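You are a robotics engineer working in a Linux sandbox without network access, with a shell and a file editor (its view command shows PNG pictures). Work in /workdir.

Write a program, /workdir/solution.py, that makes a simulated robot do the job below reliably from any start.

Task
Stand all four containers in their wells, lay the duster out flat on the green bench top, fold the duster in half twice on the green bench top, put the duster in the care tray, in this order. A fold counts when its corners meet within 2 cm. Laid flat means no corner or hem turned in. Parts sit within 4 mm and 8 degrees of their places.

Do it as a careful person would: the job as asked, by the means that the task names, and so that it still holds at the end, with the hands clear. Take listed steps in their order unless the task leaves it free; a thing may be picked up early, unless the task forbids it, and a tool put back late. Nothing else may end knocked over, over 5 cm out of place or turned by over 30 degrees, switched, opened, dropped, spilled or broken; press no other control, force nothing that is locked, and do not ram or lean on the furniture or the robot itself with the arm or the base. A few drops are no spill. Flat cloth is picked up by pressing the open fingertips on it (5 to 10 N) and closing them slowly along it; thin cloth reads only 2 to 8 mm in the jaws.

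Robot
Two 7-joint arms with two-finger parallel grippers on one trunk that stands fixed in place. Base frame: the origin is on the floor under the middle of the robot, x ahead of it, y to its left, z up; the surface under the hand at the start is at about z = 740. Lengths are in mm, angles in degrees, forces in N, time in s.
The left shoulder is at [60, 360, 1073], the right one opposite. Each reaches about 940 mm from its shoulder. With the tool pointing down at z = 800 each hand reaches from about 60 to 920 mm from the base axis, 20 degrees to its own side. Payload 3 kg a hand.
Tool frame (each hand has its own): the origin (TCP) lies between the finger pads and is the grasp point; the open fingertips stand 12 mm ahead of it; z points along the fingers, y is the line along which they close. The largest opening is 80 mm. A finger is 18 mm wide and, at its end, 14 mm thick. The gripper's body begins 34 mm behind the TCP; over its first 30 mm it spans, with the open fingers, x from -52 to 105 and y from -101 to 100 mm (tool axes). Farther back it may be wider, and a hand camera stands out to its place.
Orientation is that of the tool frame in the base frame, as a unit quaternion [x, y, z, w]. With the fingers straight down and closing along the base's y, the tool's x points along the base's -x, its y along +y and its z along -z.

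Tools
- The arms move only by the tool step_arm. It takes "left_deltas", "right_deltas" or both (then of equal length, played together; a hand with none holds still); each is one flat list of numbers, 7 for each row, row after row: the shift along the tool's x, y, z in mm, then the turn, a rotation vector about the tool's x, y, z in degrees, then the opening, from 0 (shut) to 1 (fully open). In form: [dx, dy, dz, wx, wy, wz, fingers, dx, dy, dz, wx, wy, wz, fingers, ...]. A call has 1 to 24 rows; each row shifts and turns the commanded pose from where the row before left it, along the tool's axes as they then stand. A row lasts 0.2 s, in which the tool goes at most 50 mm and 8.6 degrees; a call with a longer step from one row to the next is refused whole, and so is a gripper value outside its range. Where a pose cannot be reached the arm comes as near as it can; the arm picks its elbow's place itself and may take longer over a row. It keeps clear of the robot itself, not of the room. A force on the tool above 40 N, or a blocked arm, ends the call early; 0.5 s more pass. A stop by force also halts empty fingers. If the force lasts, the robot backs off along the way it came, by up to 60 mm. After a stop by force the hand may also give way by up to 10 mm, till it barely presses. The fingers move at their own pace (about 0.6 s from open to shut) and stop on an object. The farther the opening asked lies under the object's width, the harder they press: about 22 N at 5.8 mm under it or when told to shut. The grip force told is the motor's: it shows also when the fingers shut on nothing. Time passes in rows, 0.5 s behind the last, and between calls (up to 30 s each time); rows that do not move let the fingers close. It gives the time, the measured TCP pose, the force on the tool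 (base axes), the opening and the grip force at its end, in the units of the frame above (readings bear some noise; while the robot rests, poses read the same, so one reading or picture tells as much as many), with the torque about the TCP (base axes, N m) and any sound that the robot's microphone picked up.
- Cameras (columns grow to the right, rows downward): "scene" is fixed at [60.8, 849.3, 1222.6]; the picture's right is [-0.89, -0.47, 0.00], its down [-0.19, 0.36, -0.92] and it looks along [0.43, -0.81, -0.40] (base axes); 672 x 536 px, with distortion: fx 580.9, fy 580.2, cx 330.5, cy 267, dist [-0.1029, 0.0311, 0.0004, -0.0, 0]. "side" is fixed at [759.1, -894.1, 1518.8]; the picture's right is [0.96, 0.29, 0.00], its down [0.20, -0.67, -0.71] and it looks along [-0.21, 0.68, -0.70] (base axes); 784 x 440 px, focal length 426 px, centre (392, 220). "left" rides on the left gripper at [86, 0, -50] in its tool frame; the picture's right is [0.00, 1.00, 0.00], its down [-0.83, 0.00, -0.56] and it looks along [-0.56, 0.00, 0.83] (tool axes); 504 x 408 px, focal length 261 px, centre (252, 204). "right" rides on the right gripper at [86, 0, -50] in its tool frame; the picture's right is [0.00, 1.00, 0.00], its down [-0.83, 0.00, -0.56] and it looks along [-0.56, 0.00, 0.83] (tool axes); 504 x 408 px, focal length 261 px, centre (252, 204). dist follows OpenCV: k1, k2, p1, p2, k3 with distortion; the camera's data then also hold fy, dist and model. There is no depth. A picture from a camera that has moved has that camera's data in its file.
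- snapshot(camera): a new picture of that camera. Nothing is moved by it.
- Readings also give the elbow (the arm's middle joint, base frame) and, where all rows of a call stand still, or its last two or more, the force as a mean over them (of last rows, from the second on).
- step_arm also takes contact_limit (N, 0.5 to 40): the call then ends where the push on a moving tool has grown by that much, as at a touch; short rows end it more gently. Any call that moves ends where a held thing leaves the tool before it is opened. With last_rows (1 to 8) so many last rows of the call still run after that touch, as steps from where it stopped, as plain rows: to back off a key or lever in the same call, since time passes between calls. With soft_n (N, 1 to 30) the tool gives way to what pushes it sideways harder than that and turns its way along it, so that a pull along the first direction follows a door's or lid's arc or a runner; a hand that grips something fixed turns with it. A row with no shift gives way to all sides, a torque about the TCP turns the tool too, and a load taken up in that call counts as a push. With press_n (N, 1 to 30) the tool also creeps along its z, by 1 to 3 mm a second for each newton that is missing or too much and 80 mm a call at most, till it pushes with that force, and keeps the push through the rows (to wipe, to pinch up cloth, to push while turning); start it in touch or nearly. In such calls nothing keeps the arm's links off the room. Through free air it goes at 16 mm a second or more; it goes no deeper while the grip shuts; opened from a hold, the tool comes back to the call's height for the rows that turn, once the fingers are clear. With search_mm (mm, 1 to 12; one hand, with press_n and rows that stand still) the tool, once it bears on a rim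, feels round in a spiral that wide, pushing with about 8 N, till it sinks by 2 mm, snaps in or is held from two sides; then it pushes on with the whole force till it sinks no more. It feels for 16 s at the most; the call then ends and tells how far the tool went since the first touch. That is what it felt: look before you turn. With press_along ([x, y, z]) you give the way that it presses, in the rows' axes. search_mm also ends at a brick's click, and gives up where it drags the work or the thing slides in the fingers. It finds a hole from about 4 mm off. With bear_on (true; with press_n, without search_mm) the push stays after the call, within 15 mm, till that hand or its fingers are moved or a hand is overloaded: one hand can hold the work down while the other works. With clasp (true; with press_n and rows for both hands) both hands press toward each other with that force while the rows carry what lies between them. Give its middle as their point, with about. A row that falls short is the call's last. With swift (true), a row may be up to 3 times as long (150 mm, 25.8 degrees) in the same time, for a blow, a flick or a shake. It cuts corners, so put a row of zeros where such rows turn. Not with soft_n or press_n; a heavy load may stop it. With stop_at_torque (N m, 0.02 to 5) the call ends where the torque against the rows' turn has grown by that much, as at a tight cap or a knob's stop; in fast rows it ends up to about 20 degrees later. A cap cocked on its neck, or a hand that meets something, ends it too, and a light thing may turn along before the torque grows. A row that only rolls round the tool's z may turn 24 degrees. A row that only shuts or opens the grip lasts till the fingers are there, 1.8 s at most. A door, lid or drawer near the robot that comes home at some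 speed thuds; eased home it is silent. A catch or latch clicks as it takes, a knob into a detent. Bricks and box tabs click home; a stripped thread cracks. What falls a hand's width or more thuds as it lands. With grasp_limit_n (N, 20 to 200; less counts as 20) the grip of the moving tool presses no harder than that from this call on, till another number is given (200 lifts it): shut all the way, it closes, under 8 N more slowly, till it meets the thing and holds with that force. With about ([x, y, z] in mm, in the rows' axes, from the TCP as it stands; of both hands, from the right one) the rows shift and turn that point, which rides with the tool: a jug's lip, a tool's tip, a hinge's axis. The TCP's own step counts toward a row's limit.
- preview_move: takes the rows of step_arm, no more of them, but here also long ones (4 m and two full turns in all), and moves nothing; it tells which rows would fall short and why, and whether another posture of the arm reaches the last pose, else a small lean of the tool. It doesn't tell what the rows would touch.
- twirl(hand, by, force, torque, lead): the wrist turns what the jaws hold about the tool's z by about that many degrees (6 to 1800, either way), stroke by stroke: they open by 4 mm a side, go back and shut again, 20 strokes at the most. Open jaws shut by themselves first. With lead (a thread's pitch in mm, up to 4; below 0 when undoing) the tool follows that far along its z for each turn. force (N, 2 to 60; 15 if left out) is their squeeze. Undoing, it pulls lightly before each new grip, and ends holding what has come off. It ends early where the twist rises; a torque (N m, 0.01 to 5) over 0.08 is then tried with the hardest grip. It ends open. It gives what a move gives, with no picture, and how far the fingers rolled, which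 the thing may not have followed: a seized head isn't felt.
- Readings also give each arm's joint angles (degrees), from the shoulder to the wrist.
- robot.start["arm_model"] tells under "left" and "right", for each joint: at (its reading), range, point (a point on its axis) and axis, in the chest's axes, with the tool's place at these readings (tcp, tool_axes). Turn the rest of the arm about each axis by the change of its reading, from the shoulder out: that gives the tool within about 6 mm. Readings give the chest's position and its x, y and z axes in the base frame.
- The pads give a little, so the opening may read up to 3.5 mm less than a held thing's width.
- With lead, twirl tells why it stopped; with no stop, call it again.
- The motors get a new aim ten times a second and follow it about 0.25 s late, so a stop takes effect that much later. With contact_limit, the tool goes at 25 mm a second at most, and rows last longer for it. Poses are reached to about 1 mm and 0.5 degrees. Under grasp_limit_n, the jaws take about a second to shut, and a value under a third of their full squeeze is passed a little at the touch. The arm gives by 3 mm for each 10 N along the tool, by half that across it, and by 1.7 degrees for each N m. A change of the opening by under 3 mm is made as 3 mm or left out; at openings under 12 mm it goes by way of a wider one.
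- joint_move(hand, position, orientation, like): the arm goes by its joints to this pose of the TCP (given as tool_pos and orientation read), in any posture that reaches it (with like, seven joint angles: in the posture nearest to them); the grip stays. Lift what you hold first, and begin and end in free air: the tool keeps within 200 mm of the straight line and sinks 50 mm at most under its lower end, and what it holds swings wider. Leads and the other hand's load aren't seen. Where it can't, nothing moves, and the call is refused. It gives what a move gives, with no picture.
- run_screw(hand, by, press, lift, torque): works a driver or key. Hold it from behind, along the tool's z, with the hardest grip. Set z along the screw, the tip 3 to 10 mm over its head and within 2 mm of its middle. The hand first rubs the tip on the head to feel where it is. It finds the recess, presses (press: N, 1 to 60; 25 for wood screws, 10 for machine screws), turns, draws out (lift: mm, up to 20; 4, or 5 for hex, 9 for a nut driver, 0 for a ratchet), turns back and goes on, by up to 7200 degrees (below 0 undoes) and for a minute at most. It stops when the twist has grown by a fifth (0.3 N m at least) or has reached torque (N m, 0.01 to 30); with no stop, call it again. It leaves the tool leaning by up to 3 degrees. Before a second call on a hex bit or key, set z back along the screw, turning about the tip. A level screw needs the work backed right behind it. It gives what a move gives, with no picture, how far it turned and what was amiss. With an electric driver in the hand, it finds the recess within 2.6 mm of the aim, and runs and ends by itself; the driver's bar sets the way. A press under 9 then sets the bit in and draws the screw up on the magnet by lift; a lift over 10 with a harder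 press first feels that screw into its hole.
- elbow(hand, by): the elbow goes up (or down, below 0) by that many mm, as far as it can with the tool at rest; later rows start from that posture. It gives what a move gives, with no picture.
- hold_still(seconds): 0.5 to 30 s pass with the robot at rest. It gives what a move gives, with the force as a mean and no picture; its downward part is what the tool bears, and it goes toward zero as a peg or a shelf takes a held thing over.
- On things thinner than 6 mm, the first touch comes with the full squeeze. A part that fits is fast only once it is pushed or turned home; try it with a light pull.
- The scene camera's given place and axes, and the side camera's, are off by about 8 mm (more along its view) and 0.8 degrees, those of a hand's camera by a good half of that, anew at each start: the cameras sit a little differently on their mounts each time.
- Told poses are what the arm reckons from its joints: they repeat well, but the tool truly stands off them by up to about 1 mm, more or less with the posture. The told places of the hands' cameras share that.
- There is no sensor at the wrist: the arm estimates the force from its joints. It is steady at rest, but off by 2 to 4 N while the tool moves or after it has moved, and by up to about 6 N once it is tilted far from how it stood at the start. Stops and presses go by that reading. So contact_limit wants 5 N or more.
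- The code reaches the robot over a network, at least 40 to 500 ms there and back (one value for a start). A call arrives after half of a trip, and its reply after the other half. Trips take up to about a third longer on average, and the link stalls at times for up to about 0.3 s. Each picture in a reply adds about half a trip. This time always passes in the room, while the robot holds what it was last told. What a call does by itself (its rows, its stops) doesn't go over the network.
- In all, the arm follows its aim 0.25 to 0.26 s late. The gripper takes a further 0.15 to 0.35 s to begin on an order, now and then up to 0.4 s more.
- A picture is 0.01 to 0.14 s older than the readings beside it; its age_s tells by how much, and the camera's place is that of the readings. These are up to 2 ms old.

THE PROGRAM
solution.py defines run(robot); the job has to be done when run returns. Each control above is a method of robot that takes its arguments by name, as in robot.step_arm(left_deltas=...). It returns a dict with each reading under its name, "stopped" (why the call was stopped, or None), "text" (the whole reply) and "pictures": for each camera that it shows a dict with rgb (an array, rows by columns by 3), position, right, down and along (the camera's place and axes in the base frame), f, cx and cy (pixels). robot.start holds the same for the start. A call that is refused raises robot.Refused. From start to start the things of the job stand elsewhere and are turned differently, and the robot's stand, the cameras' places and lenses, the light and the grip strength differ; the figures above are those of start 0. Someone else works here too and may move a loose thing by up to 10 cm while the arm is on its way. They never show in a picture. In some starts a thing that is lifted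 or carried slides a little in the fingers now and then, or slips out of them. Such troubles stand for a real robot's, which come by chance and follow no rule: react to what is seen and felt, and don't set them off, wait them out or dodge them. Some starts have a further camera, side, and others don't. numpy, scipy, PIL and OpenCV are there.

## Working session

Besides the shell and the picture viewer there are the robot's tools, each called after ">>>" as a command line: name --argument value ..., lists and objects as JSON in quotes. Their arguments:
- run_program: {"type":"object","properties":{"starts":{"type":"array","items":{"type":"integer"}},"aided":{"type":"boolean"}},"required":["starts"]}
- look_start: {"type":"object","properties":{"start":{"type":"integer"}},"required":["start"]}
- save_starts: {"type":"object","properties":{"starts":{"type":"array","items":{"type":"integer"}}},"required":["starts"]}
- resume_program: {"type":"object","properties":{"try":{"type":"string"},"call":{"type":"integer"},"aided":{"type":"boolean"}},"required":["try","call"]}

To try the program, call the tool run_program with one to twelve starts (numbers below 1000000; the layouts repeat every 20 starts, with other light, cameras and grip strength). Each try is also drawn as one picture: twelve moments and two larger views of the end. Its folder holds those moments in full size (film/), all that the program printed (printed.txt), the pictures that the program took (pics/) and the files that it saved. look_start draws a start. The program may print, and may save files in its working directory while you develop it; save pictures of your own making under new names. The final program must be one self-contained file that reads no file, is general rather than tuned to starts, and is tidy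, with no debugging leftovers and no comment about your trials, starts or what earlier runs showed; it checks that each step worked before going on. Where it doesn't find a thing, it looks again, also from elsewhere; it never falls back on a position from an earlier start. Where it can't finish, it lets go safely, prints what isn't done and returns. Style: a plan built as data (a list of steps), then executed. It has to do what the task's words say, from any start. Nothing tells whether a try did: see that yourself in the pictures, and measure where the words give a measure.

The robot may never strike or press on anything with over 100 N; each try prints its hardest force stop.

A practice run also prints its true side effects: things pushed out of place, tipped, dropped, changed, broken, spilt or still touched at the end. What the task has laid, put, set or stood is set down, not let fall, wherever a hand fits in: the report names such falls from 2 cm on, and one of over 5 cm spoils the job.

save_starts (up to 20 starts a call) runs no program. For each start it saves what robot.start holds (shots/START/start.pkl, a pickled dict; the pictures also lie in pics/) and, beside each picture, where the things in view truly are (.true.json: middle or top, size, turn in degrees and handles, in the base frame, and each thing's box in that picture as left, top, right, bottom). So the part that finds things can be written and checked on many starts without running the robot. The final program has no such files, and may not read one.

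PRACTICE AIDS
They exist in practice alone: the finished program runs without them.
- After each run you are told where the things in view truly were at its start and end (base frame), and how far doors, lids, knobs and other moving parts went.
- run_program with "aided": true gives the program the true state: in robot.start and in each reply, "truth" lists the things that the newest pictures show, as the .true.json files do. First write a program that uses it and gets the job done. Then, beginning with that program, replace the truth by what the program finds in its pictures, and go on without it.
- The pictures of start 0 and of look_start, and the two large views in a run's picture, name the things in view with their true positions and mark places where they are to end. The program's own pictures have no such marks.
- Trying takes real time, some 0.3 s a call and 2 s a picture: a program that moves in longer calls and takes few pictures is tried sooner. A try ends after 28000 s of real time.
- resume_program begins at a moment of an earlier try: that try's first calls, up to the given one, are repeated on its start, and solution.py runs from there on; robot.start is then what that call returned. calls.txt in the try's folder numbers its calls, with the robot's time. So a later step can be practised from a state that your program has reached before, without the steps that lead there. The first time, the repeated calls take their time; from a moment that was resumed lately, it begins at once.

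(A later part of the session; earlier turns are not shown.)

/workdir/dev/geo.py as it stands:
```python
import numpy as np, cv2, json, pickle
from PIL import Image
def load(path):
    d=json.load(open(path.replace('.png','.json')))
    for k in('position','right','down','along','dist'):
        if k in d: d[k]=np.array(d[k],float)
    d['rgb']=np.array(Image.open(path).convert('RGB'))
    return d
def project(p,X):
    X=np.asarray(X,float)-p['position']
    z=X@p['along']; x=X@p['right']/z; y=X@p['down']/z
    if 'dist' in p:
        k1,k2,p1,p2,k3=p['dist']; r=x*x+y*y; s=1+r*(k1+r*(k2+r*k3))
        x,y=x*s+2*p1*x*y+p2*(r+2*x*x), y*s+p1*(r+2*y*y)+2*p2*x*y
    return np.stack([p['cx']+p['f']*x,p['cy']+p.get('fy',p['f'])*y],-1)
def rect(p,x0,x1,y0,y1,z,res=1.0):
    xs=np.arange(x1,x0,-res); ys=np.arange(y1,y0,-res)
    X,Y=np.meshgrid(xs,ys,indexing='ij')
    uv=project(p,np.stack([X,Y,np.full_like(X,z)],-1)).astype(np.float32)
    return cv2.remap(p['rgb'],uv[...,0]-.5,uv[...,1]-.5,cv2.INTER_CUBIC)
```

```bash
cd /workdir; wc -l dev/lib.py dev/proto.py dev/ex.py; cat dev/lib.py
```

```text
  146 dev/lib.py
  127 dev/proto.py
  254 dev/ex.py
  527 total
import numpy as np, time
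from scipy.spatial.transform import Rotation as Rot
np.set_printoptions(precision=1,suppress=True,linewidth=170)
BENCH=740.; T0=time.time()
DOWN=Rot.from_quat([0,1,0,0])
def ori(yaw=0,pitch=0,roll=0):
    """yaw about base z; pitch>0 swings the fingers away from the camera side; roll about tool x"""
    return Rot.from_euler('z',yaw,degrees=True)*DOWN*Rot.from_euler('y',-pitch,degrees=True)*Rot.from_euler('x',roll,degrees=True)
class Bot:
    def __init__(s,robot):
        s.r=robot; s.st=dict(robot.start)
        if 'left_tool_pos' not in s.st: s.take(robot.hold_still(seconds=.5))
        s.grip={h:(1. if s.st[h+'_grip_width']>75 else 0. if s.st[h+'_gripper_force']>5 else s.st[h+'_grip_width']/80) for h in('left','right')}
    def take(s,r):
        s.st.update(r)
        if r.get('stopped') and 'as much as was asked' not in r['stopped']: print('   stopped:',r['stopped'])
        return r
    def pos(s,h): return np.array(s.st[h+'_tool_pos'],float)
    def rot(s,h): return Rot.from_quat(s.st[h+'_orientation'])
    def force(s,h): return np.array(s.st[h+'_contact_force'],float)
    def width(s,h): return s.st[h+'_grip_width']
    def thing(s,n): return [t for t in s.st['truth'] if t['name']==n][-1]
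    def rows(s,h,poses):
        p,R=s.pos(h),s.rot(h); out=[]
        for q,Q,g in poses:
            out.append([*R.inv().apply(q-p),*(R.inv()*Q).as_rotvec(degrees=True),g]); p,R=q,Q
        return out
    def path(s,step=45,turn=8,rest=0,kw={},**ways):
        """ways: hand -> list of (pos, rot or None, grip or None); legs are played together"""
        n=len(next(iter(ways.values()))); cur={h:(s.pos(h),s.rot(h)) for h in ways}; poses={h:[] for h in ways}
        for i in range(n):
            tg={}; k=1
            for h in ways:
                w=list(ways[h][i])+[None,None]; p=cur[h][0] if w[0] is None else np.array(w[0],float); R=cur[h][1] if w[1] is None else w[1]
                if w[2] is not None: s.grip[h]=w[2]
                tg[h]=(p,R); k=max(k,np.ceil(np.linalg.norm(p-cur[h][0])/step),np.ceil(np.degrees((cur[h][1].inv()*R).magnitude())/turn))
            for h in ways:
                p0,R0=cur[h]; p,R=tg[h]; rv=(R0.inv()*R).as_rotvec()
                for j in range(1,int(k)+1): poses[h].append((p0+(p-p0)*j/k,R0*Rot.from_rotvec(rv*j/k),s.grip[h]))
                cur[h]=tg[h]
        for h in ways: poses[h]+=[poses[h][-1]]*rest
        rows={h:s.rows(h,poses[h]) for h in ways}
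        N=len(next(iter(rows.values())))
        for a in range(0,N,24):
            r=s.take(s.r.step_arm(**{h+'_deltas':[float(v) for row in rows[h][a:a+24] for v in row] for h in ways},**kw))
            if r['stopped']: break
        return r
    def go(s,h,p=None,R=None,g=None,step=45,turn=8,rest=0,**kw):
        return s.path(step=step,turn=turn,rest=rest,kw=kw,**{h:[(p,R,g)]})
    def snap(s,*cams):
        for c in cams: r=s.take(s.r.snapshot(camera=c))
        return r['pictures'][c]
    def show(s,tag=''):
        d=s.thing('duster'); C=np.array(d['own_corners'])-[0,0,740]
        print(f"{s.st['clock']:5.0f} {tag}: {' '.join('(%d,%d,%d)'%tuple(c) for c in C)} top {d['top_z']-740:.0f} open {d['lies_open']} w {s.width('left')},{s.width('right')} Fy {s.force('left')[1]},{s.force('right')[1]} rt {time.time()-T0:.0f}")
def corners(b): return np.array(b.thing('duster')['own_corners'])
def pinch(b,h,xy,yaw,g=.5,press=7,z0=None,n=6,pitch=0,above=850):
    R=ori(yaw,pitch)
    b.go(h,[*xy,max(above,b.pos(h)[2]-150)],R,g)
    b.go(h,[*xy,z0 or 762],step=30,rest=1)
    b.go(h,[*xy,748],step=3,contact_limit=5)
    z=b.pos(h)[2]
    rows=[0,0,0,0,0,0,g]*3
    for i in range(1,n+1): rows+=[0,0,0,0,0,0,g*(1-i/n)]
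    rows+=[0]*7*2
    b.take(b.r.step_arm(**{h+'_deltas':rows},press_n=press)); b.grip[h]=0
    print('   pinch',h,'touch z',z,'->',b.pos(h),b.force(h),'w',b.width(h))
def over(b,h,xy,z=1120,pitch=-22,yaw=0):
    R=ori(yaw,pitch); cam=np.array([xy[0],xy[1],z])-Rot.from_euler('z',yaw,degrees=True).apply([20,0,0])
    b.go(h,cam-R.apply([86,0,-50]),R,1); return b.snap(h)
import cv2
from PIL import Image
from geo import project
X0,X1,Y0,Y1=200,1000,-450,500
def yellow(rgb):
    f=cv2.GaussianBlur(rgb,(0,0),.7).astype(np.float32)+4; r,g,b=f[...,0],f[...,1],f[...,2]
    return ((r>g*.98)&(g>r*.7)&(b<g*.8)&(g>40)).astype(np.uint8)
def plan_view(p,img,z=741):
    X,Y=np.meshgrid(np.arange(X1,X0,-1.),np.arange(Y1,Y0,-1.),indexing='ij')
    uv=project(p,np.stack([X,Y,np.full_like(X,z)],-1)).astype(np.float32)
    return cv2.remap(img,uv[...,0]-.5,uv[...,1]-.5,cv2.INTER_LINEAR)
def px(q): return (int(round(Y1-q[1])),int(round(X1-q[0])))
def outline(p):
    m=plan_view(p,yellow(p['rgb'])*255)>127
    cs,_=cv2.findContours(m.astype(np.uint8),cv2.RETR_EXTERNAL,cv2.CHAIN_APPROX_NONE); c=max(cs,key=cv2.contourArea)[:,0]
    return np.stack([X1-c[:,1],Y1-c[:,0]],1).astype(float)
_n=[0]
def draw(b,p,tag,pts=()):
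    im=plan_view(p,p['rgb']).copy(); C=corners(b)
    for i,c in enumerate(C):
        cv2.circle(im,px(c),3,(255,0,0),-1); cv2.putText(im,f'{i}:{c[2]-740:.0f}',px(c+[5,-5,0]),0,.5,(200,0,0),1)
    for q in pts: cv2.drawMarker(im,px(q),(0,0,255),0,12,2)
    c=b.thing('duster')['centre']; u,v=px(c); im=np.pad(im,((250,250),(250,250),(0,0)))[v+30:v+470,u+30:u+470].copy()
    cv2.putText(im,f"{tag} c={c[0]:.0f},{c[1]:.0f} open {b.thing('duster')['lies_open']}",(5,430),0,.55,(255,255,255),1)
    _n[0]+=1; Image.fromarray(im).save(f'd{_n[0]:02d}_{tag}.png')
def pinch2(b,xy,yaw,g=.4,press=7,n=6,above=850,z0=762):
    H=list(xy)
    b.path(**{h:[([*xy[h],above],ori(yaw[h]),g)] for h in H})
    b.path(step=30,rest=1,**{h:[([*xy[h],z0],)] for h in H})
    for h in H:
        b.go(h,[*xy[h],748],step=3,contact_limit=5)
        rows=[0,0,0,0,0,0,g]*3
        for i in range(1,n+1): rows+=[0,0,0,0,0,0,g*(1-i/n)]
        rows+=[0]*7*2
        b.take(b.r.step_arm(**{h+'_deltas':rows},press_n=press)); b.grip[h]=0
        print('   pinch',h,b.pos(h),b.force(h),'w',b.width(h))
        b.go(h,b.pos(h)+[0,0,4])

def unit(v): return v/np.linalg.norm(v)
def ang(v): return np.degrees(np.arctan2(v[1],v[0]))
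def dirv(a): return np.array([np.cos(np.radians(a)),np.sin(np.radians(a))])
def inside(o,q): return cv2.pointPolygonTest(o.astype(np.float32),(float(q[0]),float(q[1])),True)
def spot(o,target,ridge,gap=48,margin=5):
    n=np.array([-ridge[1],ridge[0]]); best=None
    for dx in range(-60,61,2):
        for dy in range(-60,61,2):
            d=np.hypot(dx,dy)
            if best and d>=best[0]: continue
            q=target+[dx,dy]
            if all(inside(o,q+s*n*(gap/2+2))>=margin for s in(1,-1)): best=(d,q)
    return best[1]
def yaw_for(h,ridge):
    a=ang(ridge); c=-90 if h=='left' else 90
    return (a-c+90)%180-90+c
def close(b,h,g,press=7,n=10):
    rows=[0,0,0,0,0,0,g]*2
    for i in range(1,n+1): rows+=[0,0,0,0,0,0,g*(1-i/n)]
    rows+=[0]*7*2
    b.take(b.r.step_arm(**{h+'_deltas':rows},press_n=press)); b.grip[h]=0
def pinch(b,h,xy,yaw,g=.6,press=7,n=10,above=850,z0=762):
    b.go(h,[*xy,above],ori(yaw),g)
    b.go(h,[*xy,z0],step=30,rest=1)
    b.go(h,[*xy,748],step=3,contact_limit=5); z=b.pos(h)[2]
    close(b,h,g,press,n); w=b.width(h)
    b.go(h,b.pos(h)+[0,0,6],rest=1)
    print('   pinch',h,xy,'yaw %.0f'%yaw,'z',z,'w',w,b.width(h))
def both(b,*pts,step=30,**kw):
    """pts: (x,L,z) or (x,L,z,yc)"""
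    return b.path(step=step,**{h:[([p[0],(p[3] if len(p)>3 else 0)+s*p[1]/2,p[2]],) for p in pts] for h,s in(('left',1),('right',-1))},**kw)
def stretch(b,L,Lmax,d=8):
    z=b.pos('left')[2]; x=b.pos('left')[0]
    while L<Lmax:
        L+=d
        both(b,(x,L,z),rest=3); print('   L',round(L),b.force('left'),b.force('right'),b.width('left'),b.width('right'))
        if b.force('right')[1]-b.force('left')[1]>7: break
    return L
```

```bash
cd /workdir; cat dev/proto.py dev/ex.py
```

```text
from lib import *
import os,json
SIDE={'left':1,'right':-1}; OTHER={'left':'right','right':'left'}
class P(Bot):
    def setup(s):
        t=s.thing('care tray')['centre']; s.xf=t[0]-185; s.yt=t[1]+120; s.yl=s.yt+660; s.yc=max(0,s.yt+270)
        s.no=int(os.getcwd().split('start')[-1])
    def log(s,**k): open('log.jsonl','a').write(json.dumps(k,default=lambda a:np.round(a,1).tolist())+'\n')
    def clear(s):
        for k,n in enumerate(['light oil bottle','wax stick','grease tub','metal polish pot']):
            hz=69 if k==0 else 42
            for _ in range(2):
                c=np.array(s.thing(n)['centre']); d=s.thing(n)['size'][0]
                if c[2]<755: break
                R=ori(-90,0,0)
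                s.go('left',[c[0],c[1],890],R,(d+24)/80); s.go('left',[c[0],c[1],740+hz],step=35,rest=1); s.go('left',g=0)
                q=[s.xf+30+k*55,s.yl-26]
                r=s.path(left=[([c[0],c[1],890],),([*q,890],),([*q,742+hz],)],step=35,rest=1)
                s.go('left',g=(d+20)/80); s.go('left',s.pos('left')+[0,0,110])
                if not r['stopped']: break
    def park(s,h): return ([430,SIDE[h]*470,1050],ori(-SIDE[h]*60),1)
    def look(s,h,xy,tag,pts=None):
        sh=np.array([60,SIDE[h]*360]); d=np.array(xy)-sh; xy=sh+d*min(1,690/np.linalg.norm(d))
        p=over(s,h,xy,1130); o=outline(p); s.pic=p; s.show(tag)
        if pts is None: draw(s,p,tag)
        return o
    def pinches(s,jobs,tag,gap=None,press=None):
        gap=gap or s.gap; press=press or s.press; g=gap/80
        s.path(**{h:[([*xy,870],ori(yaw_for(h,r)),g)] for h,(xy,r) in jobs.items()})
        s.path(step=30,rest=1,**{h:[([*xy,775],),([*xy,760],)] for h,(xy,r) in jobs.items()})
        err={h:s.pos(h)[:2]-jobs[h][0] for h in jobs}
        rows=[0,0,0,0,0,0,g]*8
        s.take(s.r.step_arm(**{h+'_deltas':rows for h in jobs},press_n=press))
        pre={h:(s.pos(h)[2],s.force(h)[2],s.rot(h).inv().apply(s.st[h+'_ft_torque'])[0]) for h in jobs}
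        rows=[]
        for i in range(1,s.n+1): rows+=[0,0,0,0,0,0,g*(1-i/s.n)]
        rows+=[0]*7*2
        s.take(s.r.step_arm(**{h+'_deltas':rows for h in jobs},press_n=press))
        for h in jobs: s.grip[h]=0
        w={h:s.width(h) for h in jobs}
        s.path(step=8,rest=1,**{h:[(s.pos(h)+[0,0,24],)] for h in jobs})
        for h in jobs:
            s.log(tag=tag,h=h,gap=gap,press=press,n=s.n,pre=pre[h],w0=w[h],w=s.width(h),err=err[h])
            print('   pinch',tag,h,jobs[h][0],'err',err[h],'z,F,T',np.round(pre[h],2),'w',w[h],s.width(h))
        return all(s.width(h)>.6 for h in jobs)
    def release(s,*H,g=.6,up=110):
        s.path(rest=1,**{h:[(None,None,g)] for h in H}); s.path(step=25,**{h:[(s.pos(h)+[0,0,up],)] for h in H})
    def kite(s,h):
        k=SIDE[h]; x=s.xf+110; y=k*360-k*min(np.sqrt(735**2-(x-60)**2),360+(230 if k<0 else -s.yt-60))
        R=ori(-k*90); p=s.pos(h)
        s.path(**{h:[([p[0],p[1],900],),([x,y,1165],R)]},step=35,rest=2); s.show('hang')
        s.path(**{h:[([x+5,y+k*30,1130],),([x+50,y+k*380,800],),([x+60,y+k*450,785],)]},step=25)
        return s.width(h)>.6
    def lay(s,L,away,depth=290):
        near=s.xf+np.interp(s.xf,[400,500],[70,30]); z=740+depth+25
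        def pose(h,x,zz):
            tilt=np.clip((x-690)/4,0,28)*np.clip((zz-790)/150,0,1)
            return ([x,s.yc+SIDE[h]*L/2,zz],Rot.from_euler('y',-tilt,degrees=True)*ori(-SIDE[h]*90))
        if away: xs=[near-50,near-25,near+depth-50,near+depth-5]
        else: xs=[near+depth+50,near+depth+25,near+55,near+10]
        zs=[z,z-25,785,760]
        mid=(s.pos('left')+s.pos('right'))/2; v=(s.pos('left')-s.pos('right'))[:2]; a0=ang(v)-90; L0=np.linalg.norm(v)
        ways={h:[] for h in SIDE}
        for h in SIDE:
            y0=ang(-s.rot(h).apply([1,0,0])); y0=(y0+SIDE[h]*90+180)%360-180
            ways[h].append(([*s.pos(h)[:2],880],))
            for f in(.33,.66):
                c=mid[:2]*(1-f)+np.array([min(xs[0],680),s.yc])*f
                ways[h].append(([*(c+SIDE[h]*dirv(90+a0*(1-f))*(L0*(1-f)+L*f-10)/2),880+(z-880)*min(1,f*1.5)],ori(-SIDE[h]*90+y0*(1-f))))
            ways[h].append(pose(h,xs[0],zs[0]))
        r=s.path(step=30,rest=3,**ways); s.show('hang2'); print('   at',s.pos('left'),s.pos('right'))
        if min(s.width(h) for h in SIDE)<.6: return False
        s.path(step=22,**{h:[pose(h,x,zz) for x,zz in zip(xs[1:],zs[1:])] for h in SIDE}); s.show('laid'); print('   at',s.pos('left'),s.pos('right'))
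        return True
    def drop(s):
        H=[h for h in SIDE if s.width(h)>.6 and s.grip[h]==0]
        if H:
            s.path(step=30,**{h:[([*s.pos(h)[:2],775],)] for h in H}); s.release(*H)
        s.path(**{h:[([*s.pos(h)[:2],max(900,s.pos(h)[2])],),s.park(h)] for h in SIDE})
    def centre(s): return np.array(s.thing('duster')['centre'][:2])
    def flat(s):
        C=corners(s); d=np.linalg.norm(C-np.roll(C,1,0),axis=1); print('   sides',d)
        return d.min()>285 and s.thing('duster')['lies_open']>.93
    def hem_jobs(s,o,a,b,gap,inset=(13,13)):
        t=unit(b-a); n=np.array([-t[1],t[0]]); n=n if n@(o.mean(0)-a)>0 else -n
        pa=spot(o,a+t*inset[0]+n*(gap/2+8),t,gap); pb=spot(o,b-t*inset[1]+n*(gap/2+8),t,gap)
        if pa[1]<pb[1]: pa,pb=pb,pa
        t=unit(pa-pb); away=np.array([t[1],-t[0]])@n<0
        return {'left':(pa,t),'right':(pb,t)},away
    def spread(s):
        h='right'
        s.path(**{k:[s.park(k)] for k in SIDE})
        for rnd in range(4):
            h='right' if s.centre()[1]<40 else 'left'
            o=s.look(h,s.centre(),'heap'); c=o.mean(0); C=corners(s)
            tip=o[np.argmax(np.linalg.norm(o-c,axis=1)-.2*SIDE[OTHER[h]]*o[:,1])]; r=unit(c-tip)
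            if not s.pinches({h:(spot(o,tip+r*20,r,s.gap),r)},'heap'): s.drop(); continue
            for k in range(3):
                if not s.kite(h): break
                g=OTHER[h]; A=s.pos(h)[:2]
                o=s.look(g,A-[40,SIDE[h]*310],'kite'); tip=o[np.argmax(np.linalg.norm(o-A,axis=1))]; ln=np.linalg.norm(tip-A); print('   kite length',ln)
                r=unit(A-tip)
                if ln>345: break
                if not s.pinches({g:(spot(o,tip+r*20,r,s.gap),r)},'tip'): break
                s.release(h); s.path(**{h:[s.park(h)]}); h=g
            if s.width(h)<.6 or ln<=345: s.drop(); continue
            ok=False
            for k in range(2):
                d=np.linalg.norm(o-tip,axis=1); cand=o[abs(d-135)<2]; Q=cand[np.argmax(cand[:,0]*(1,-1)[k])]; r=unit(Q-A); Q=spot(o,Q,r,s.gap)
                ok=s.pinches({g:(Q,r)},'Q')
                if ok: break
                s.release(g); o=s.look(g,A-[40,SIDE[h]*310],'kite')
            if not ok or not s.lay(np.linalg.norm(Q-A),True,265): s.drop(); continue
            A=s.pos(h)[:2]; s.drop(); o=s.look(g,s.centre(),'S3')
            D=o[np.argmin(o[:,0])]; cand=o[(abs(np.linalg.norm(o-D,axis=1)-255)<3)]
            if not len(cand): s.drop(); continue
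            E=cand[np.argmin(np.linalg.norm(cand-A,axis=1))]
            jobs,away=s.hem_jobs(o,D,E,s.gap,(13,0))
            for k in range(3):
                s.path(**{g:[s.park(g)]})
                if not s.pinches(jobs,'hem%d'%k) or not s.lay(np.linalg.norm(jobs['left'][0]-jobs['right'][0])-3,away,270): s.drop(); break
                s.drop(); o=s.look(g,s.centre(),'S4_%d'%k)
                if s.flat(): return True
                sg=-1 if away else 1
                jobs,away=s.hem_jobs(o,o[np.argmax(o@[sg,1])],o[np.argmax(o@[sg,-1])],s.gap)
            s.drop()
        return False
from proto import *
class E(P):
    def setup(s,tray=(585,-350)):
        s.xf=tray[0]-185; s.yt=tray[1]+120; s.yl=s.yt+660; s.yc=max(0,s.yt+270); s.gap=64; s.press=8; s.n=6; s.no=0
    def tr(s,tag=''):
        C=corners(s); d=np.linalg.norm(C-np.roll(C,-1,0),axis=1)
        print(f"{s.st['clock']:4.0f} {tag}: {' '.join('(%d,%d,%d)'%tuple(c) for c in C-[0,0,740])} sides {d.round()} open {s.thing('duster')['lies_open']}")
    def show(s,tag=''): s.tr(tag)
    def open_pressed(s,H,g,n=6,press=6,shift=(0,0,0)):
        rows={h:[0]*7*3 for h in H}
        for h in H:
            d=s.rot(h).inv().apply(shift)/n
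            for i in range(1,n+1): rows[h]+=[*d,0,0,0,g*i/n]
            rows[h]+=[0,0,0,0,0,0,g]*2; s.grip[h]=g
        s.take(s.r.step_arm(**{h+'_deltas':[float(v) for v in rows[h]] for h in H},press_n=press))
    def wipe(s,moves,press=5,step=12,wait=4):
        n=int(np.ceil(max(np.linalg.norm(m) for m in moves.values())/step)); rows={}
        for h,m in moves.items():
            d=s.rot(h).inv().apply([*m,0])/n; rows[h]=[[0,0,0,0,0,0,s.grip[h]]]*wait+[[*d,0,0,0,s.grip[h]]]*n
        for a in range(0,n+wait,24):
            s.take(s.r.step_arm(**{h+'_deltas':[float(v) for r in rows[h][a:a+24] for v in r] for h in moves},press_n=press))
    def view(s,tag,h='right',xy=None):
        s.path(**{k:[([*s.pos(k)[:2],max(880,s.pos(k)[2])],)] for k in SIDE})
        s.path(**{OTHER[h]:[s.park(OTHER[h])]})
        return s.look(h,s.centre() if xy is None else xy,tag)
    def pinch_at(s,jobs,tag):
        """jobs: hand -> (xy, yaw)"""
        g=s.gap/80
        s.path(**{h:[([*xy,850],ori(y),g)] for h,(xy,y) in jobs.items()})
        s.path(step=30,rest=1,**{h:[([*xy,775],),([*xy,759],)] for h,(xy,r) in jobs.items()})
        rows=[0,0,0,0,0,0,g]*7
        for i in range(1,s.n+1): rows+=[0,0,0,0,0,0,g*(1-i/s.n)]
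        rows+=[0]*7*2
        s.take(s.r.step_arm(**{h+'_deltas':rows for h in jobs},press_n=s.press))
        for h in jobs: s.grip[h]=0
        print('  pinch',tag,[(s.pos(h),s.width(h)) for h in jobs])
    def foldlay(s,H,d,half=158,shift=(0,0),back=60):
        """lift by the ridge and lay along d"""
        P={h:s.pos(h)[:2]+shift for h in H}; z=740+half-s.gap/2+12
        s.path(step=25,rest=2,**{h:[([*s.pos(h)[:2],800],),([*(P[h]-d*back),z+20],)] for h in H}); s.snap(H[0]); s.tr('hang')
        n=half-s.gap/2
        s.path(step=15,rest=1,**{h:[([*(P[h]+d*(a-back)),zz],) for a,zz in((45,z-15),(n+15,775),(n+35,762))] for h in H}); s.snap(H[0]); s.tr('laid')
        s.path(rest=1,**{h:[(None,None,.45)] for h in H})
        s.path(step=15,**{h:[([*(s.pos(h)[:2]+d*12),810],)] for h in H})
    def foldlay(s,H,d,half=158,shift=(0,0),back=100):
        P={h:s.pos(h)[:2]+shift for h in H}; z=740+half-6
        s.path(step=25,rest=4,**{h:[([*s.pos(h)[:2],810],),([*(P[h]-d*back*.3),z+25],),([*(P[h]-d*back),z+25],)] for h in H}); s.snap(H[0]); s.tr('hang')
        s.path(step=25,rest=1,**{h:[([*(P[h]+d*(a-back)),zz],) for a,zz in((80,z-20),(185,780),(215,762))] for h in H}); s.snap(H[0]); s.tr('laid')
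        s.path(rest=1,**{h:[(None,None,.45)] for h in H})
        s.path(step=15,**{h:[([*(s.pos(h)[:2]+d*12),810],)] for h in H})
    def bar(s,c,a,L,z):
        return {h:([*(np.array(c)+SIDE[h]*dirv(a)*L/2),z],ori(a-180*(h=='left'))) for h in SIDE}
    def bars(s,L,*pts,**kw):
        B=[s.bar(c,a,L,z) for c,a,z in pts]
        return s.path(**{h:[q[h] for q in B] for h in SIDE},**kw)
    def fold(s,end,a,sg,extra=0):
        """lift by the ridge, turn to angle a, lay so that the spine ends at end, travelling along sg*normal"""
        v=(s.pos('left')-s.pos('right'))[:2]; L=np.linalg.norm(v)+extra; a0=ang(v); c0=(s.pos('left')+s.pos('right'))[:2]/2
        d=dirv(a-90)*sg; st=np.array(end)-d*235; z=892
        pts=[(c0,a0,810),(c0,a0,z+25)]+[(c0+(st-c0)*f,a0+(a-a0)*f,z+25) for f in np.linspace(0,1,7)[1:]]
        s.bars(L,*pts,step=30,rest=5); s.snap('left'); s.tr('hang')
        s.bars(L,*[(st+d*k,a,zz) for k,zz in((80,z-20),(185,780),(215,762))],step=25,rest=1); s.snap('left'); s.tr('laid')
        s.path(rest=1,**{h:[(None,None,.45)] for h in SIDE})
        s.path(step=15,**{h:[([*(s.pos(h)[:2]+d*12),810],)] for h in SIDE})
    lean=0
    def bar(s,c,a,L,z):
        return {h:([*(np.array(c)+SIDE[h]*dirv(a)*L/2),z],ori(a-180*(h=='left'),s.lean)) for h in SIDE}
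    def pinch_bar(s,c,a,L,tag):
        g=s.gap/80; s.grip={h:g for h in SIDE}
        s.bars(max(L,300),(c,a,880)); s.bars(L,(c,a,800),(c,a,760),step=30,rest=1)
        rows=[0,0,0,0,0,0,g]*7
        for i in range(1,s.n+1): rows+=[0,0,0,0,0,0,g*(1-i/s.n)]
        rows+=[0]*7*2
        s.take(s.r.step_arm(left_deltas=rows,right_deltas=rows,press_n=s.press))
        s.grip={h:0 for h in SIDE}
        print('  pinch',tag,[(s.pos(h),s.width(h)) for h in SIDE])
    def edgefold(s,y,extra=0):
        v=(s.pos('left')-s.pos('right'))[:2]; L=np.linalg.norm(v)+extra; a0=ang(v); c0=(s.pos('left')+s.pos('right'))[:2]/2
        st=np.array([s.xf-45,y]); z=892; a=90; d=np.array([1,0])
        pts=[(c0,a0,810),(c0,a0,z+25)]+[(c0+(st-c0)*f,a0+(a-a0)*f,z+25) for f in np.linspace(0,1,4)[1:]]+[(st,a,z-35)]
        s.bars(L,*pts,step=30,rest=1); s.snap('left'); s.tr('hang')
        s.bars(L,*[(st+d*k,a,zz) for k,zz in((110,z-45),(210,778),(250,762))],step=25,rest=1); s.snap('left'); s.tr('laid')
        s.path(rest=1,**{h:[(None,None,.45)] for h in SIDE})
        s.path(step=15,**{h:[([*(s.pos(h)[:2]+d*12),810],)] for h in SIDE})
    def turn(s,c0,a0,c1,a1,L=220):
        s.grip={h:.9 for h in SIDE}
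        s.bars(L,(c0,a0,850),(c0,a0,759),step=35,rest=1)
        n=20; B=[s.bar(c0,a0,L,759)]*4+[s.bar(np.array(c0)+(np.array(c1)-c0)*k/n,a0+(a1-a0)*k/n,L,759) for k in range(1,n+1)]
        rows={h:s.rows(h,[(np.array(q[h][0]),q[h][1],.9) for q in B]) for h in SIDE}
        s.take(s.r.step_arm(**{h+'_deltas':[float(v) for r in rows[h] for v in r] for h in SIDE},press_n=5))
        s.snap('left'); s.tr('turned'); print(s.pos('left'),s.pos('right'))
        s.bars(L,(c1,a1,830),step=30)
        s.bars(300,(c1,(a1+90)/2,900))
def layer_test(robot,variants):
    b=E(robot); b.setup(); b.snap('right'); h='right'
    def gath():
        C=corners(b); d=np.linalg.norm(C-np.roll(C,-1,0),axis=1); return d[[0,2]]
    for k,(press,gap,n,inset,lean) in enumerate(variants):
        C=corners(b)[:,:2]; t=unit(C[2]-C[3]); nn=np.array([t[1],-t[0]]); g=gap/80
        q=[C[3]+t*62,C[2]-t*62,(C[2]+C[3])/2][k]+nn*inset; g0=gath()
        b.go(h,[*q,820],ori(ang(nn),lean),g); b.go(h,[*q,760+lean/5],step=30,rest=1)
        rows=[0,0,0,0,0,0,g]*7
        for i in range(1,n+1): rows+=[0,0,0,0,0,0,g*(1-i/n)]
        rows+=[0]*7*2
        for a in range(0,len(rows),168): b.take(robot.step_arm(right_deltas=rows[a:a+168],press_n=press))
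        b.grip[h]=0; b.snap(h)
        print(variants[k],'gather bottom,top',g0-gath(),'w',b.width(h))
        b.go(h,b.pos(h)+[0,0,4]); b.go(h,g=.25,rest=1); b.go(h,b.pos(h)+[0,0,60]); b.snap(h)
def bar(s,c,a,L,z):
    ln=s.lean if isinstance(s.lean,dict) else {h:s.lean for h in SIDE}
    return {h:([*(np.array(c)+SIDE[h]*dirv(a)*L/2),z],ori(a-180*(h=='left'),ln[h])) for h in SIDE}
E.bar=bar
def nip(s,H,gap=74,to=32,press=9,rise=7.5):
    g=gap/80; rows=[0,0,0,0,0,0,g]*7
    for i in range(1,7): rows+=[0,0,0,0,0,0,(gap+(to-gap)*i/6)/80]
    rows+=[0,0,0,0,0,0,to/80]*2
    s.take(s.r.step_arm(**{h+'_deltas':rows for h in H},press_n=press))
    rows=[0,0,-rise,0,0,0,to/80]+[0,0,0,0,0,0,to/80]*2+[0,0,0,0,0,0,to/160]+[0]*7*2
    s.take(s.r.step_arm(**{h+'_deltas':rows for h in H}))
    for h in H: s.grip[h]=0
    print('  nip',[(s.pos(h),s.width(h),s.force(h)[2]) for h in H])
E.nip=nip
def pinch_bar(s,c,a,L,tag):
    g=s.gap/80; s.grip={h:g for h in SIDE}
    s.bars(max(L,300),(c,a,880)); s.bars(L,(c,a,800),(c,a,760),step=30,rest=1); s.nip(list(SIDE),s.gap,s.gap-26)
E.pinch_bar=pinch_bar
def nip2(s,H,gap,press=9,n=6):
    g=gap/80; rows=[0,0,0,0,0,0,g]*7
    for i in range(1,n+1): rows+=[0,0,0,0,0,0,g*(1-i/n)]
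    rows+=[0]*14
    s.take(s.r.step_arm(**{h+'_deltas':rows for h in H},press_n=press))
    for h in H: s.grip[h]=0
    print('  nip',[(s.pos(h),s.width(h)) for h in H])
E.nip2=nip2
def pinch_bar(s,c,a,L,tag):
    g=s.gap/80; s.grip={h:g for h in SIDE}
    s.bars(max(L,300),(c,a,880)); s.bars(L,(c,a,800),(c,a,760),step=30,rest=1); s.nip2(list(SIDE),s.gap,s.press)
E.pinch_bar=pinch_bar
def start_f2(robot,gap=46,press=10,lean=(0,12),L=138,off=80):
    b=E(robot); b.setup(); b.snap('right')
    C=corners(b)[:,:2]; l=(C[1]+C[2])/2; r=(C[0]+C[3])/2; t=unit(l-r); n=np.array([t[1],-t[0]]); m=(l+r)/2
    b.go('right',[500,-200,950],ori(45)); b.gap=gap; b.press=press; b.lean={'left':lean[0],'right':lean[1]}
    b.c=m+n*off; b.a=ang(-n); b.L=L
    return b
def end_f2(b,extra=0):
    b.edgefold(0,extra)
    b.bars(300,((b.xf+200,0),90,900))
    b.view('f2')
def stroke(s,H,a,b,press,n=6,wait=7):
    rows=[0,0,0,0,0,0,a/80]*wait
    for i in range(1,n+1): rows+=[0,0,0,0,0,0,(a+(b-a)*i/n)/80]
    rows+=[0,0,0,0,0,0,b/80]*3
    s.take(s.r.step_arm(**{h+'_deltas':rows for h in H},press_n=press))
    for h in H: s.grip[h]=b/80
E.stroke=stroke
def ells(s,tag):
    C=corners(s); p=s.pos('left'); t=s.rot('left').apply([0,1,0]); n=s.rot('left').apply([1,0,0])
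    print(f"{s.st['clock']:4.0f} {tag}: along",((C-p)@t).round(),'out',((C-p)@n).round(),'down',(p[2]-12-C[:,2]).round(),'w',s.width('left'),s.width('right'),'L',np.linalg.norm(p-s.pos('right')).round(1))
E.ells=ells
def up(s,H,dz,step=20,rest=0): s.path(step=step,rest=rest,**{k:[(s.pos(k)+[0,0,dz],)] for k in H})
E.up=up
def end_f2(b,extra=0,tilt=0):
    s=b; v=(s.pos('left')-s.pos('right'))[:2]; L=np.linalg.norm(v)+extra; a0=ang(v); c0=(s.pos('left')+s.pos('right'))[:2]/2
    st=np.array([s.xf-45,0]); a=90; d=np.array([1,0])
    s.bars(L,(c0,a0,810),(c0,a0,900),*[(c0+(st-c0)*f,a0+(a-a0)*f,900) for f in(.33,.66,1)],(st,a,840),step=30,rest=3); s.snap('right'); s.snap('left'); s.ells('hang')
    s.bars(L,*[(st+d*k,a,zz) for k,zz in((90,825),(170,778),(230,762))],step=25,rest=1); s.snap('left'); s.ells('laid')
    s.path(rest=1,**{h:[(None,None,.45)] for h in SIDE})
    s.path(step=15,**{h:[([*(s.pos(h)[:2]+d*12),810],)] for h in SIDE})
    b.bars(300,((b.xf+200,0),90,900))
    b.view('f2'); C=corners(b); print('SPREAD',max(np.linalg.norm(a-c) for a in C for c in C).round())
def variant():
    import os; return int(os.path.basename(os.getcwd())[:3])
E.roll={'left':0,'right':0}
def bar(s,c,a,L,z):
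    ln=s.lean if isinstance(s.lean,dict) else {h:s.lean for h in SIDE}
    return {h:([*(np.array(c)+SIDE[h]*dirv(a)*L/2),z],ori(a-180*(h=='left'),ln[h],s.roll[h])) for h in SIDE}
E.bar=bar
def pair(s,x,z,th,L=136,y=0,lean=8):
    return {h:([x,y+SIDE[h]*L/2,z],Rot.from_euler('y',-th,degrees=True)*ori(-SIDE[h]*90,lean)) for h in SIDE}
def pairs(s,*pts,L=136,y=0,lean=8,**kw):
    B=[s.pair(*p[:3],L,y,lean) for p in pts]
    return s.path(**{h:[(*q[h],p[3] if len(p)>3 else None) for q,p in zip(B,pts)] for h in SIDE},**kw)
def turn2(s,c0,a0,c1,a1,du=130,dv=50,n=None,press=5):
    """hands on the strip's diagonal; a = direction of the strip's long axis"""
    def P(c,a,z):
        t=dirv(a); w=dirv(a+90); d=t*du+w*dv
        return {h:([*(np.array(c)+SIDE[h]*d),z],ori(a-180*(h=='left'))) for h in SIDE}
    s.grip={h:.8 for h in SIDE}
    s.path(step=35,rest=1,**{h:[P(c0,a0,z)[h] for z in(850,759)] for h in SIDE})
    n=n or 20; B=[P(c0,a0,759)]*4+[P(np.array(c0)+(np.array(c1)-c0)*k/n,a0+(a1-a0)*k/n,759) for k in range(1,n+1)]
    rows={h:s.rows(h,[(np.array(q[h][0]),q[h][1],.8) for q in B]) for h in SIDE}
    s.take(s.r.step_arm(**{h+'_deltas':[float(v) for r in rows[h] for v in r] for h in SIDE},press_n=press))
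    s.snap('left'); s.tr('turned'); s.up(SIDE,90,30)
E.pair=pair; E.pairs=pairs; E.turn2=turn2
def tcp_for(P,th,w):
    t=np.radians(th); z=np.array([np.sin(t),-np.cos(t)]); u=np.array([np.cos(t),np.sin(t)])
    return np.array(P)-12*z+w/2*u
def scoop(s,th=30,w=64,L=136,y=0,snap=True):
    xf=s.xf; g=w/80
    def at(P,ww=w,gg=None): return (*tcp_for(P,th,ww),th,g if gg is None else gg)
    s.pairs(at((xf-45,790)),at((xf-45,722)),L=L,y=y,step=30,rest=1)
    s.pairs(at((xf-5,722)),L=L,y=y,step=10,rest=1)
    if snap: s.snap('left'); s.tr('under')
    s.pairs(at((xf-3,744)),at((xf+4,746)),L=L,y=y,step=5,rest=1)
    if snap: s.snap('left'); s.tr('raised')
    ws=[w,w]+list(np.linspace(w,3,9)[1:]); gs=list(np.linspace(w,0,9)[1:]/80)+[0,0]
    s.pairs(*[at((xf+4,746),a,b) for a,b in zip(ws,gs)],L=L,y=y,rest=1)
    if snap: s.snap('left'); s.tr('shut')
    print('w',s.width('left'),s.width('right'))
E.scoop=scoop
def scoop(s,th=20,w=80,L=136,y=0,dx=0):
    xf=s.xf+dx; g=w/80
    def at(P,ww=w,gg=None): return (*tcp_for(P,th,ww),th,g if gg is None else gg)
    s.pairs(at((xf-35,790)),at((xf-35,721)),L=L,y=y,step=30,rest=1)
    s.pairs(at((xf-17,721)),at((xf-3,742)),at((xf+1,747)),L=L,y=y,step=6,rest=1)
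    s.snap('left'); s.tr('raised')
    ws=[w,w]+list(np.linspace(w,3,9)[1:]); gs=list(np.linspace(w,0,9)[1:]/80)+[0,0]
    s.pairs(*[at((xf+1,747),a,b) for a,b in zip(ws,gs)],L=L,y=y,rest=1)
    s.snap('left'); s.tr('shut')
    print('w',s.width('left'),s.width('right'))
E.scoop=scoop
def spread(b):
    C=corners(b); return max(np.linalg.norm(a-c) for a in C for c in C).round()
def pressed(s,rows_w,press=5):
    """rows_w: list of (dx_world, grip)"""
    rows={h:[] for h in SIDE}
    for h in SIDE:
        for dx,g in rows_w: rows[h]+=[*s.rot(h).inv().apply([dx,0,0]),0,0,0,g]
        s.grip[h]=rows_w[-1][1]
    s.take(s.r.step_arm(**{h+'_deltas':[float(v) for v in rows[h]] for h in SIDE},press_n=press))
E.pressed=pressed
def one(s,h,x,y,z,th,yaw=-90,g=None): return ([x,y,z],Rot.from_euler('y',-th,degrees=True)*ori(yaw),g)
def scoop1(s,h,y,th=20,w=80,yaw=-90,zz=747):
    xf=s.xf; g=w/80
    def at(P,ww=w,gg=None):
        x,z=tcp_for(P,th,ww); return one(s,h,x,y,z,th,yaw,g if gg is None else gg)
    s.path(step=30,rest=1,**{h:[at((xf-35,800)),at((xf-35,721))]})
    s.path(step=6,rest=1,**{h:[at((xf-17,721)),at((xf-3,742)),at((xf+1,zz))]})
    s.snap(h); s.tr('raised')
    ws=[w,w]+list(np.linspace(w,3,9)[1:]); gs=list(np.linspace(w,0,9)[1:]/80)+[0,0]
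    s.path(rest=1,**{h:[at((xf+1,zz),a,b) for a,b in zip(ws,gs)]})
    s.snap(h); s.tr('shut'); print('w',s.width(h))
E.scoop1=scoop1
def scoop1(s,h,y,th=20,w=80,yaw=-90,zz=747,oh=30,dx=1):
    xf=s.xf; g=w/80
    def at(P,ww=w,gg=None):
        x,z=tcp_for(P,th,ww); return one(s,h,x,y,z,th,yaw,g if gg is None else gg)
    s.path(step=30,rest=1,**{h:[at((xf-oh-15,800)),at((xf-oh-15,721))]})
    s.path(step=6,rest=1,**{h:[at((xf-17,721)),at((xf-3,742)),at((xf+dx,zz))]})
    s.snap(h); s.tr('raised')
    ws=[w,w]+list(np.linspace(w,3,9)[1:]); gs=list(np.linspace(w,0,9)[1:]/80)+[0,0]
    s.path(rest=1,**{h:[at((xf+dx,zz),a,b) for a,b in zip(ws,gs)]})
    s.snap(h); s.tr('shut'); print('w',s.width(h))
E.scoop1=scoop1
```

```bash
cd /workdir; ls runs/059_start4 runs/059_start4/pics | head -40; for r in 044 045 046 051 059 060; do echo "== $r"; ls runs/${r}_*/*.py 2>/dev/null; done; ls runs | cut -c1-3 | uniq | wc -l
```

```text
runs/059_start4:
calls.txt
d01_tray.png
film
film.png
pics
printed.txt
solution.py

runs/059_start4/pics:
195_right.json
195_right.png
198_right.json
198_right.png
201_right.json
201_right.png
205_right.json
205_right.png
207_right.json
207_right.png
209_right.json
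209_right.png
211_right.json
211_right.png
213_right.json
213_right.png
219_right.json
219_right.png
== 044
runs/044_start4/solution.py
== 045
runs/045_start4/solution.py
== 046
runs/046_start4/solution.py
== 051
runs/051_start4/solution.py
== 059
runs/059_start4/solution.py
== 060
runs/060_start4/solution.py
60
```

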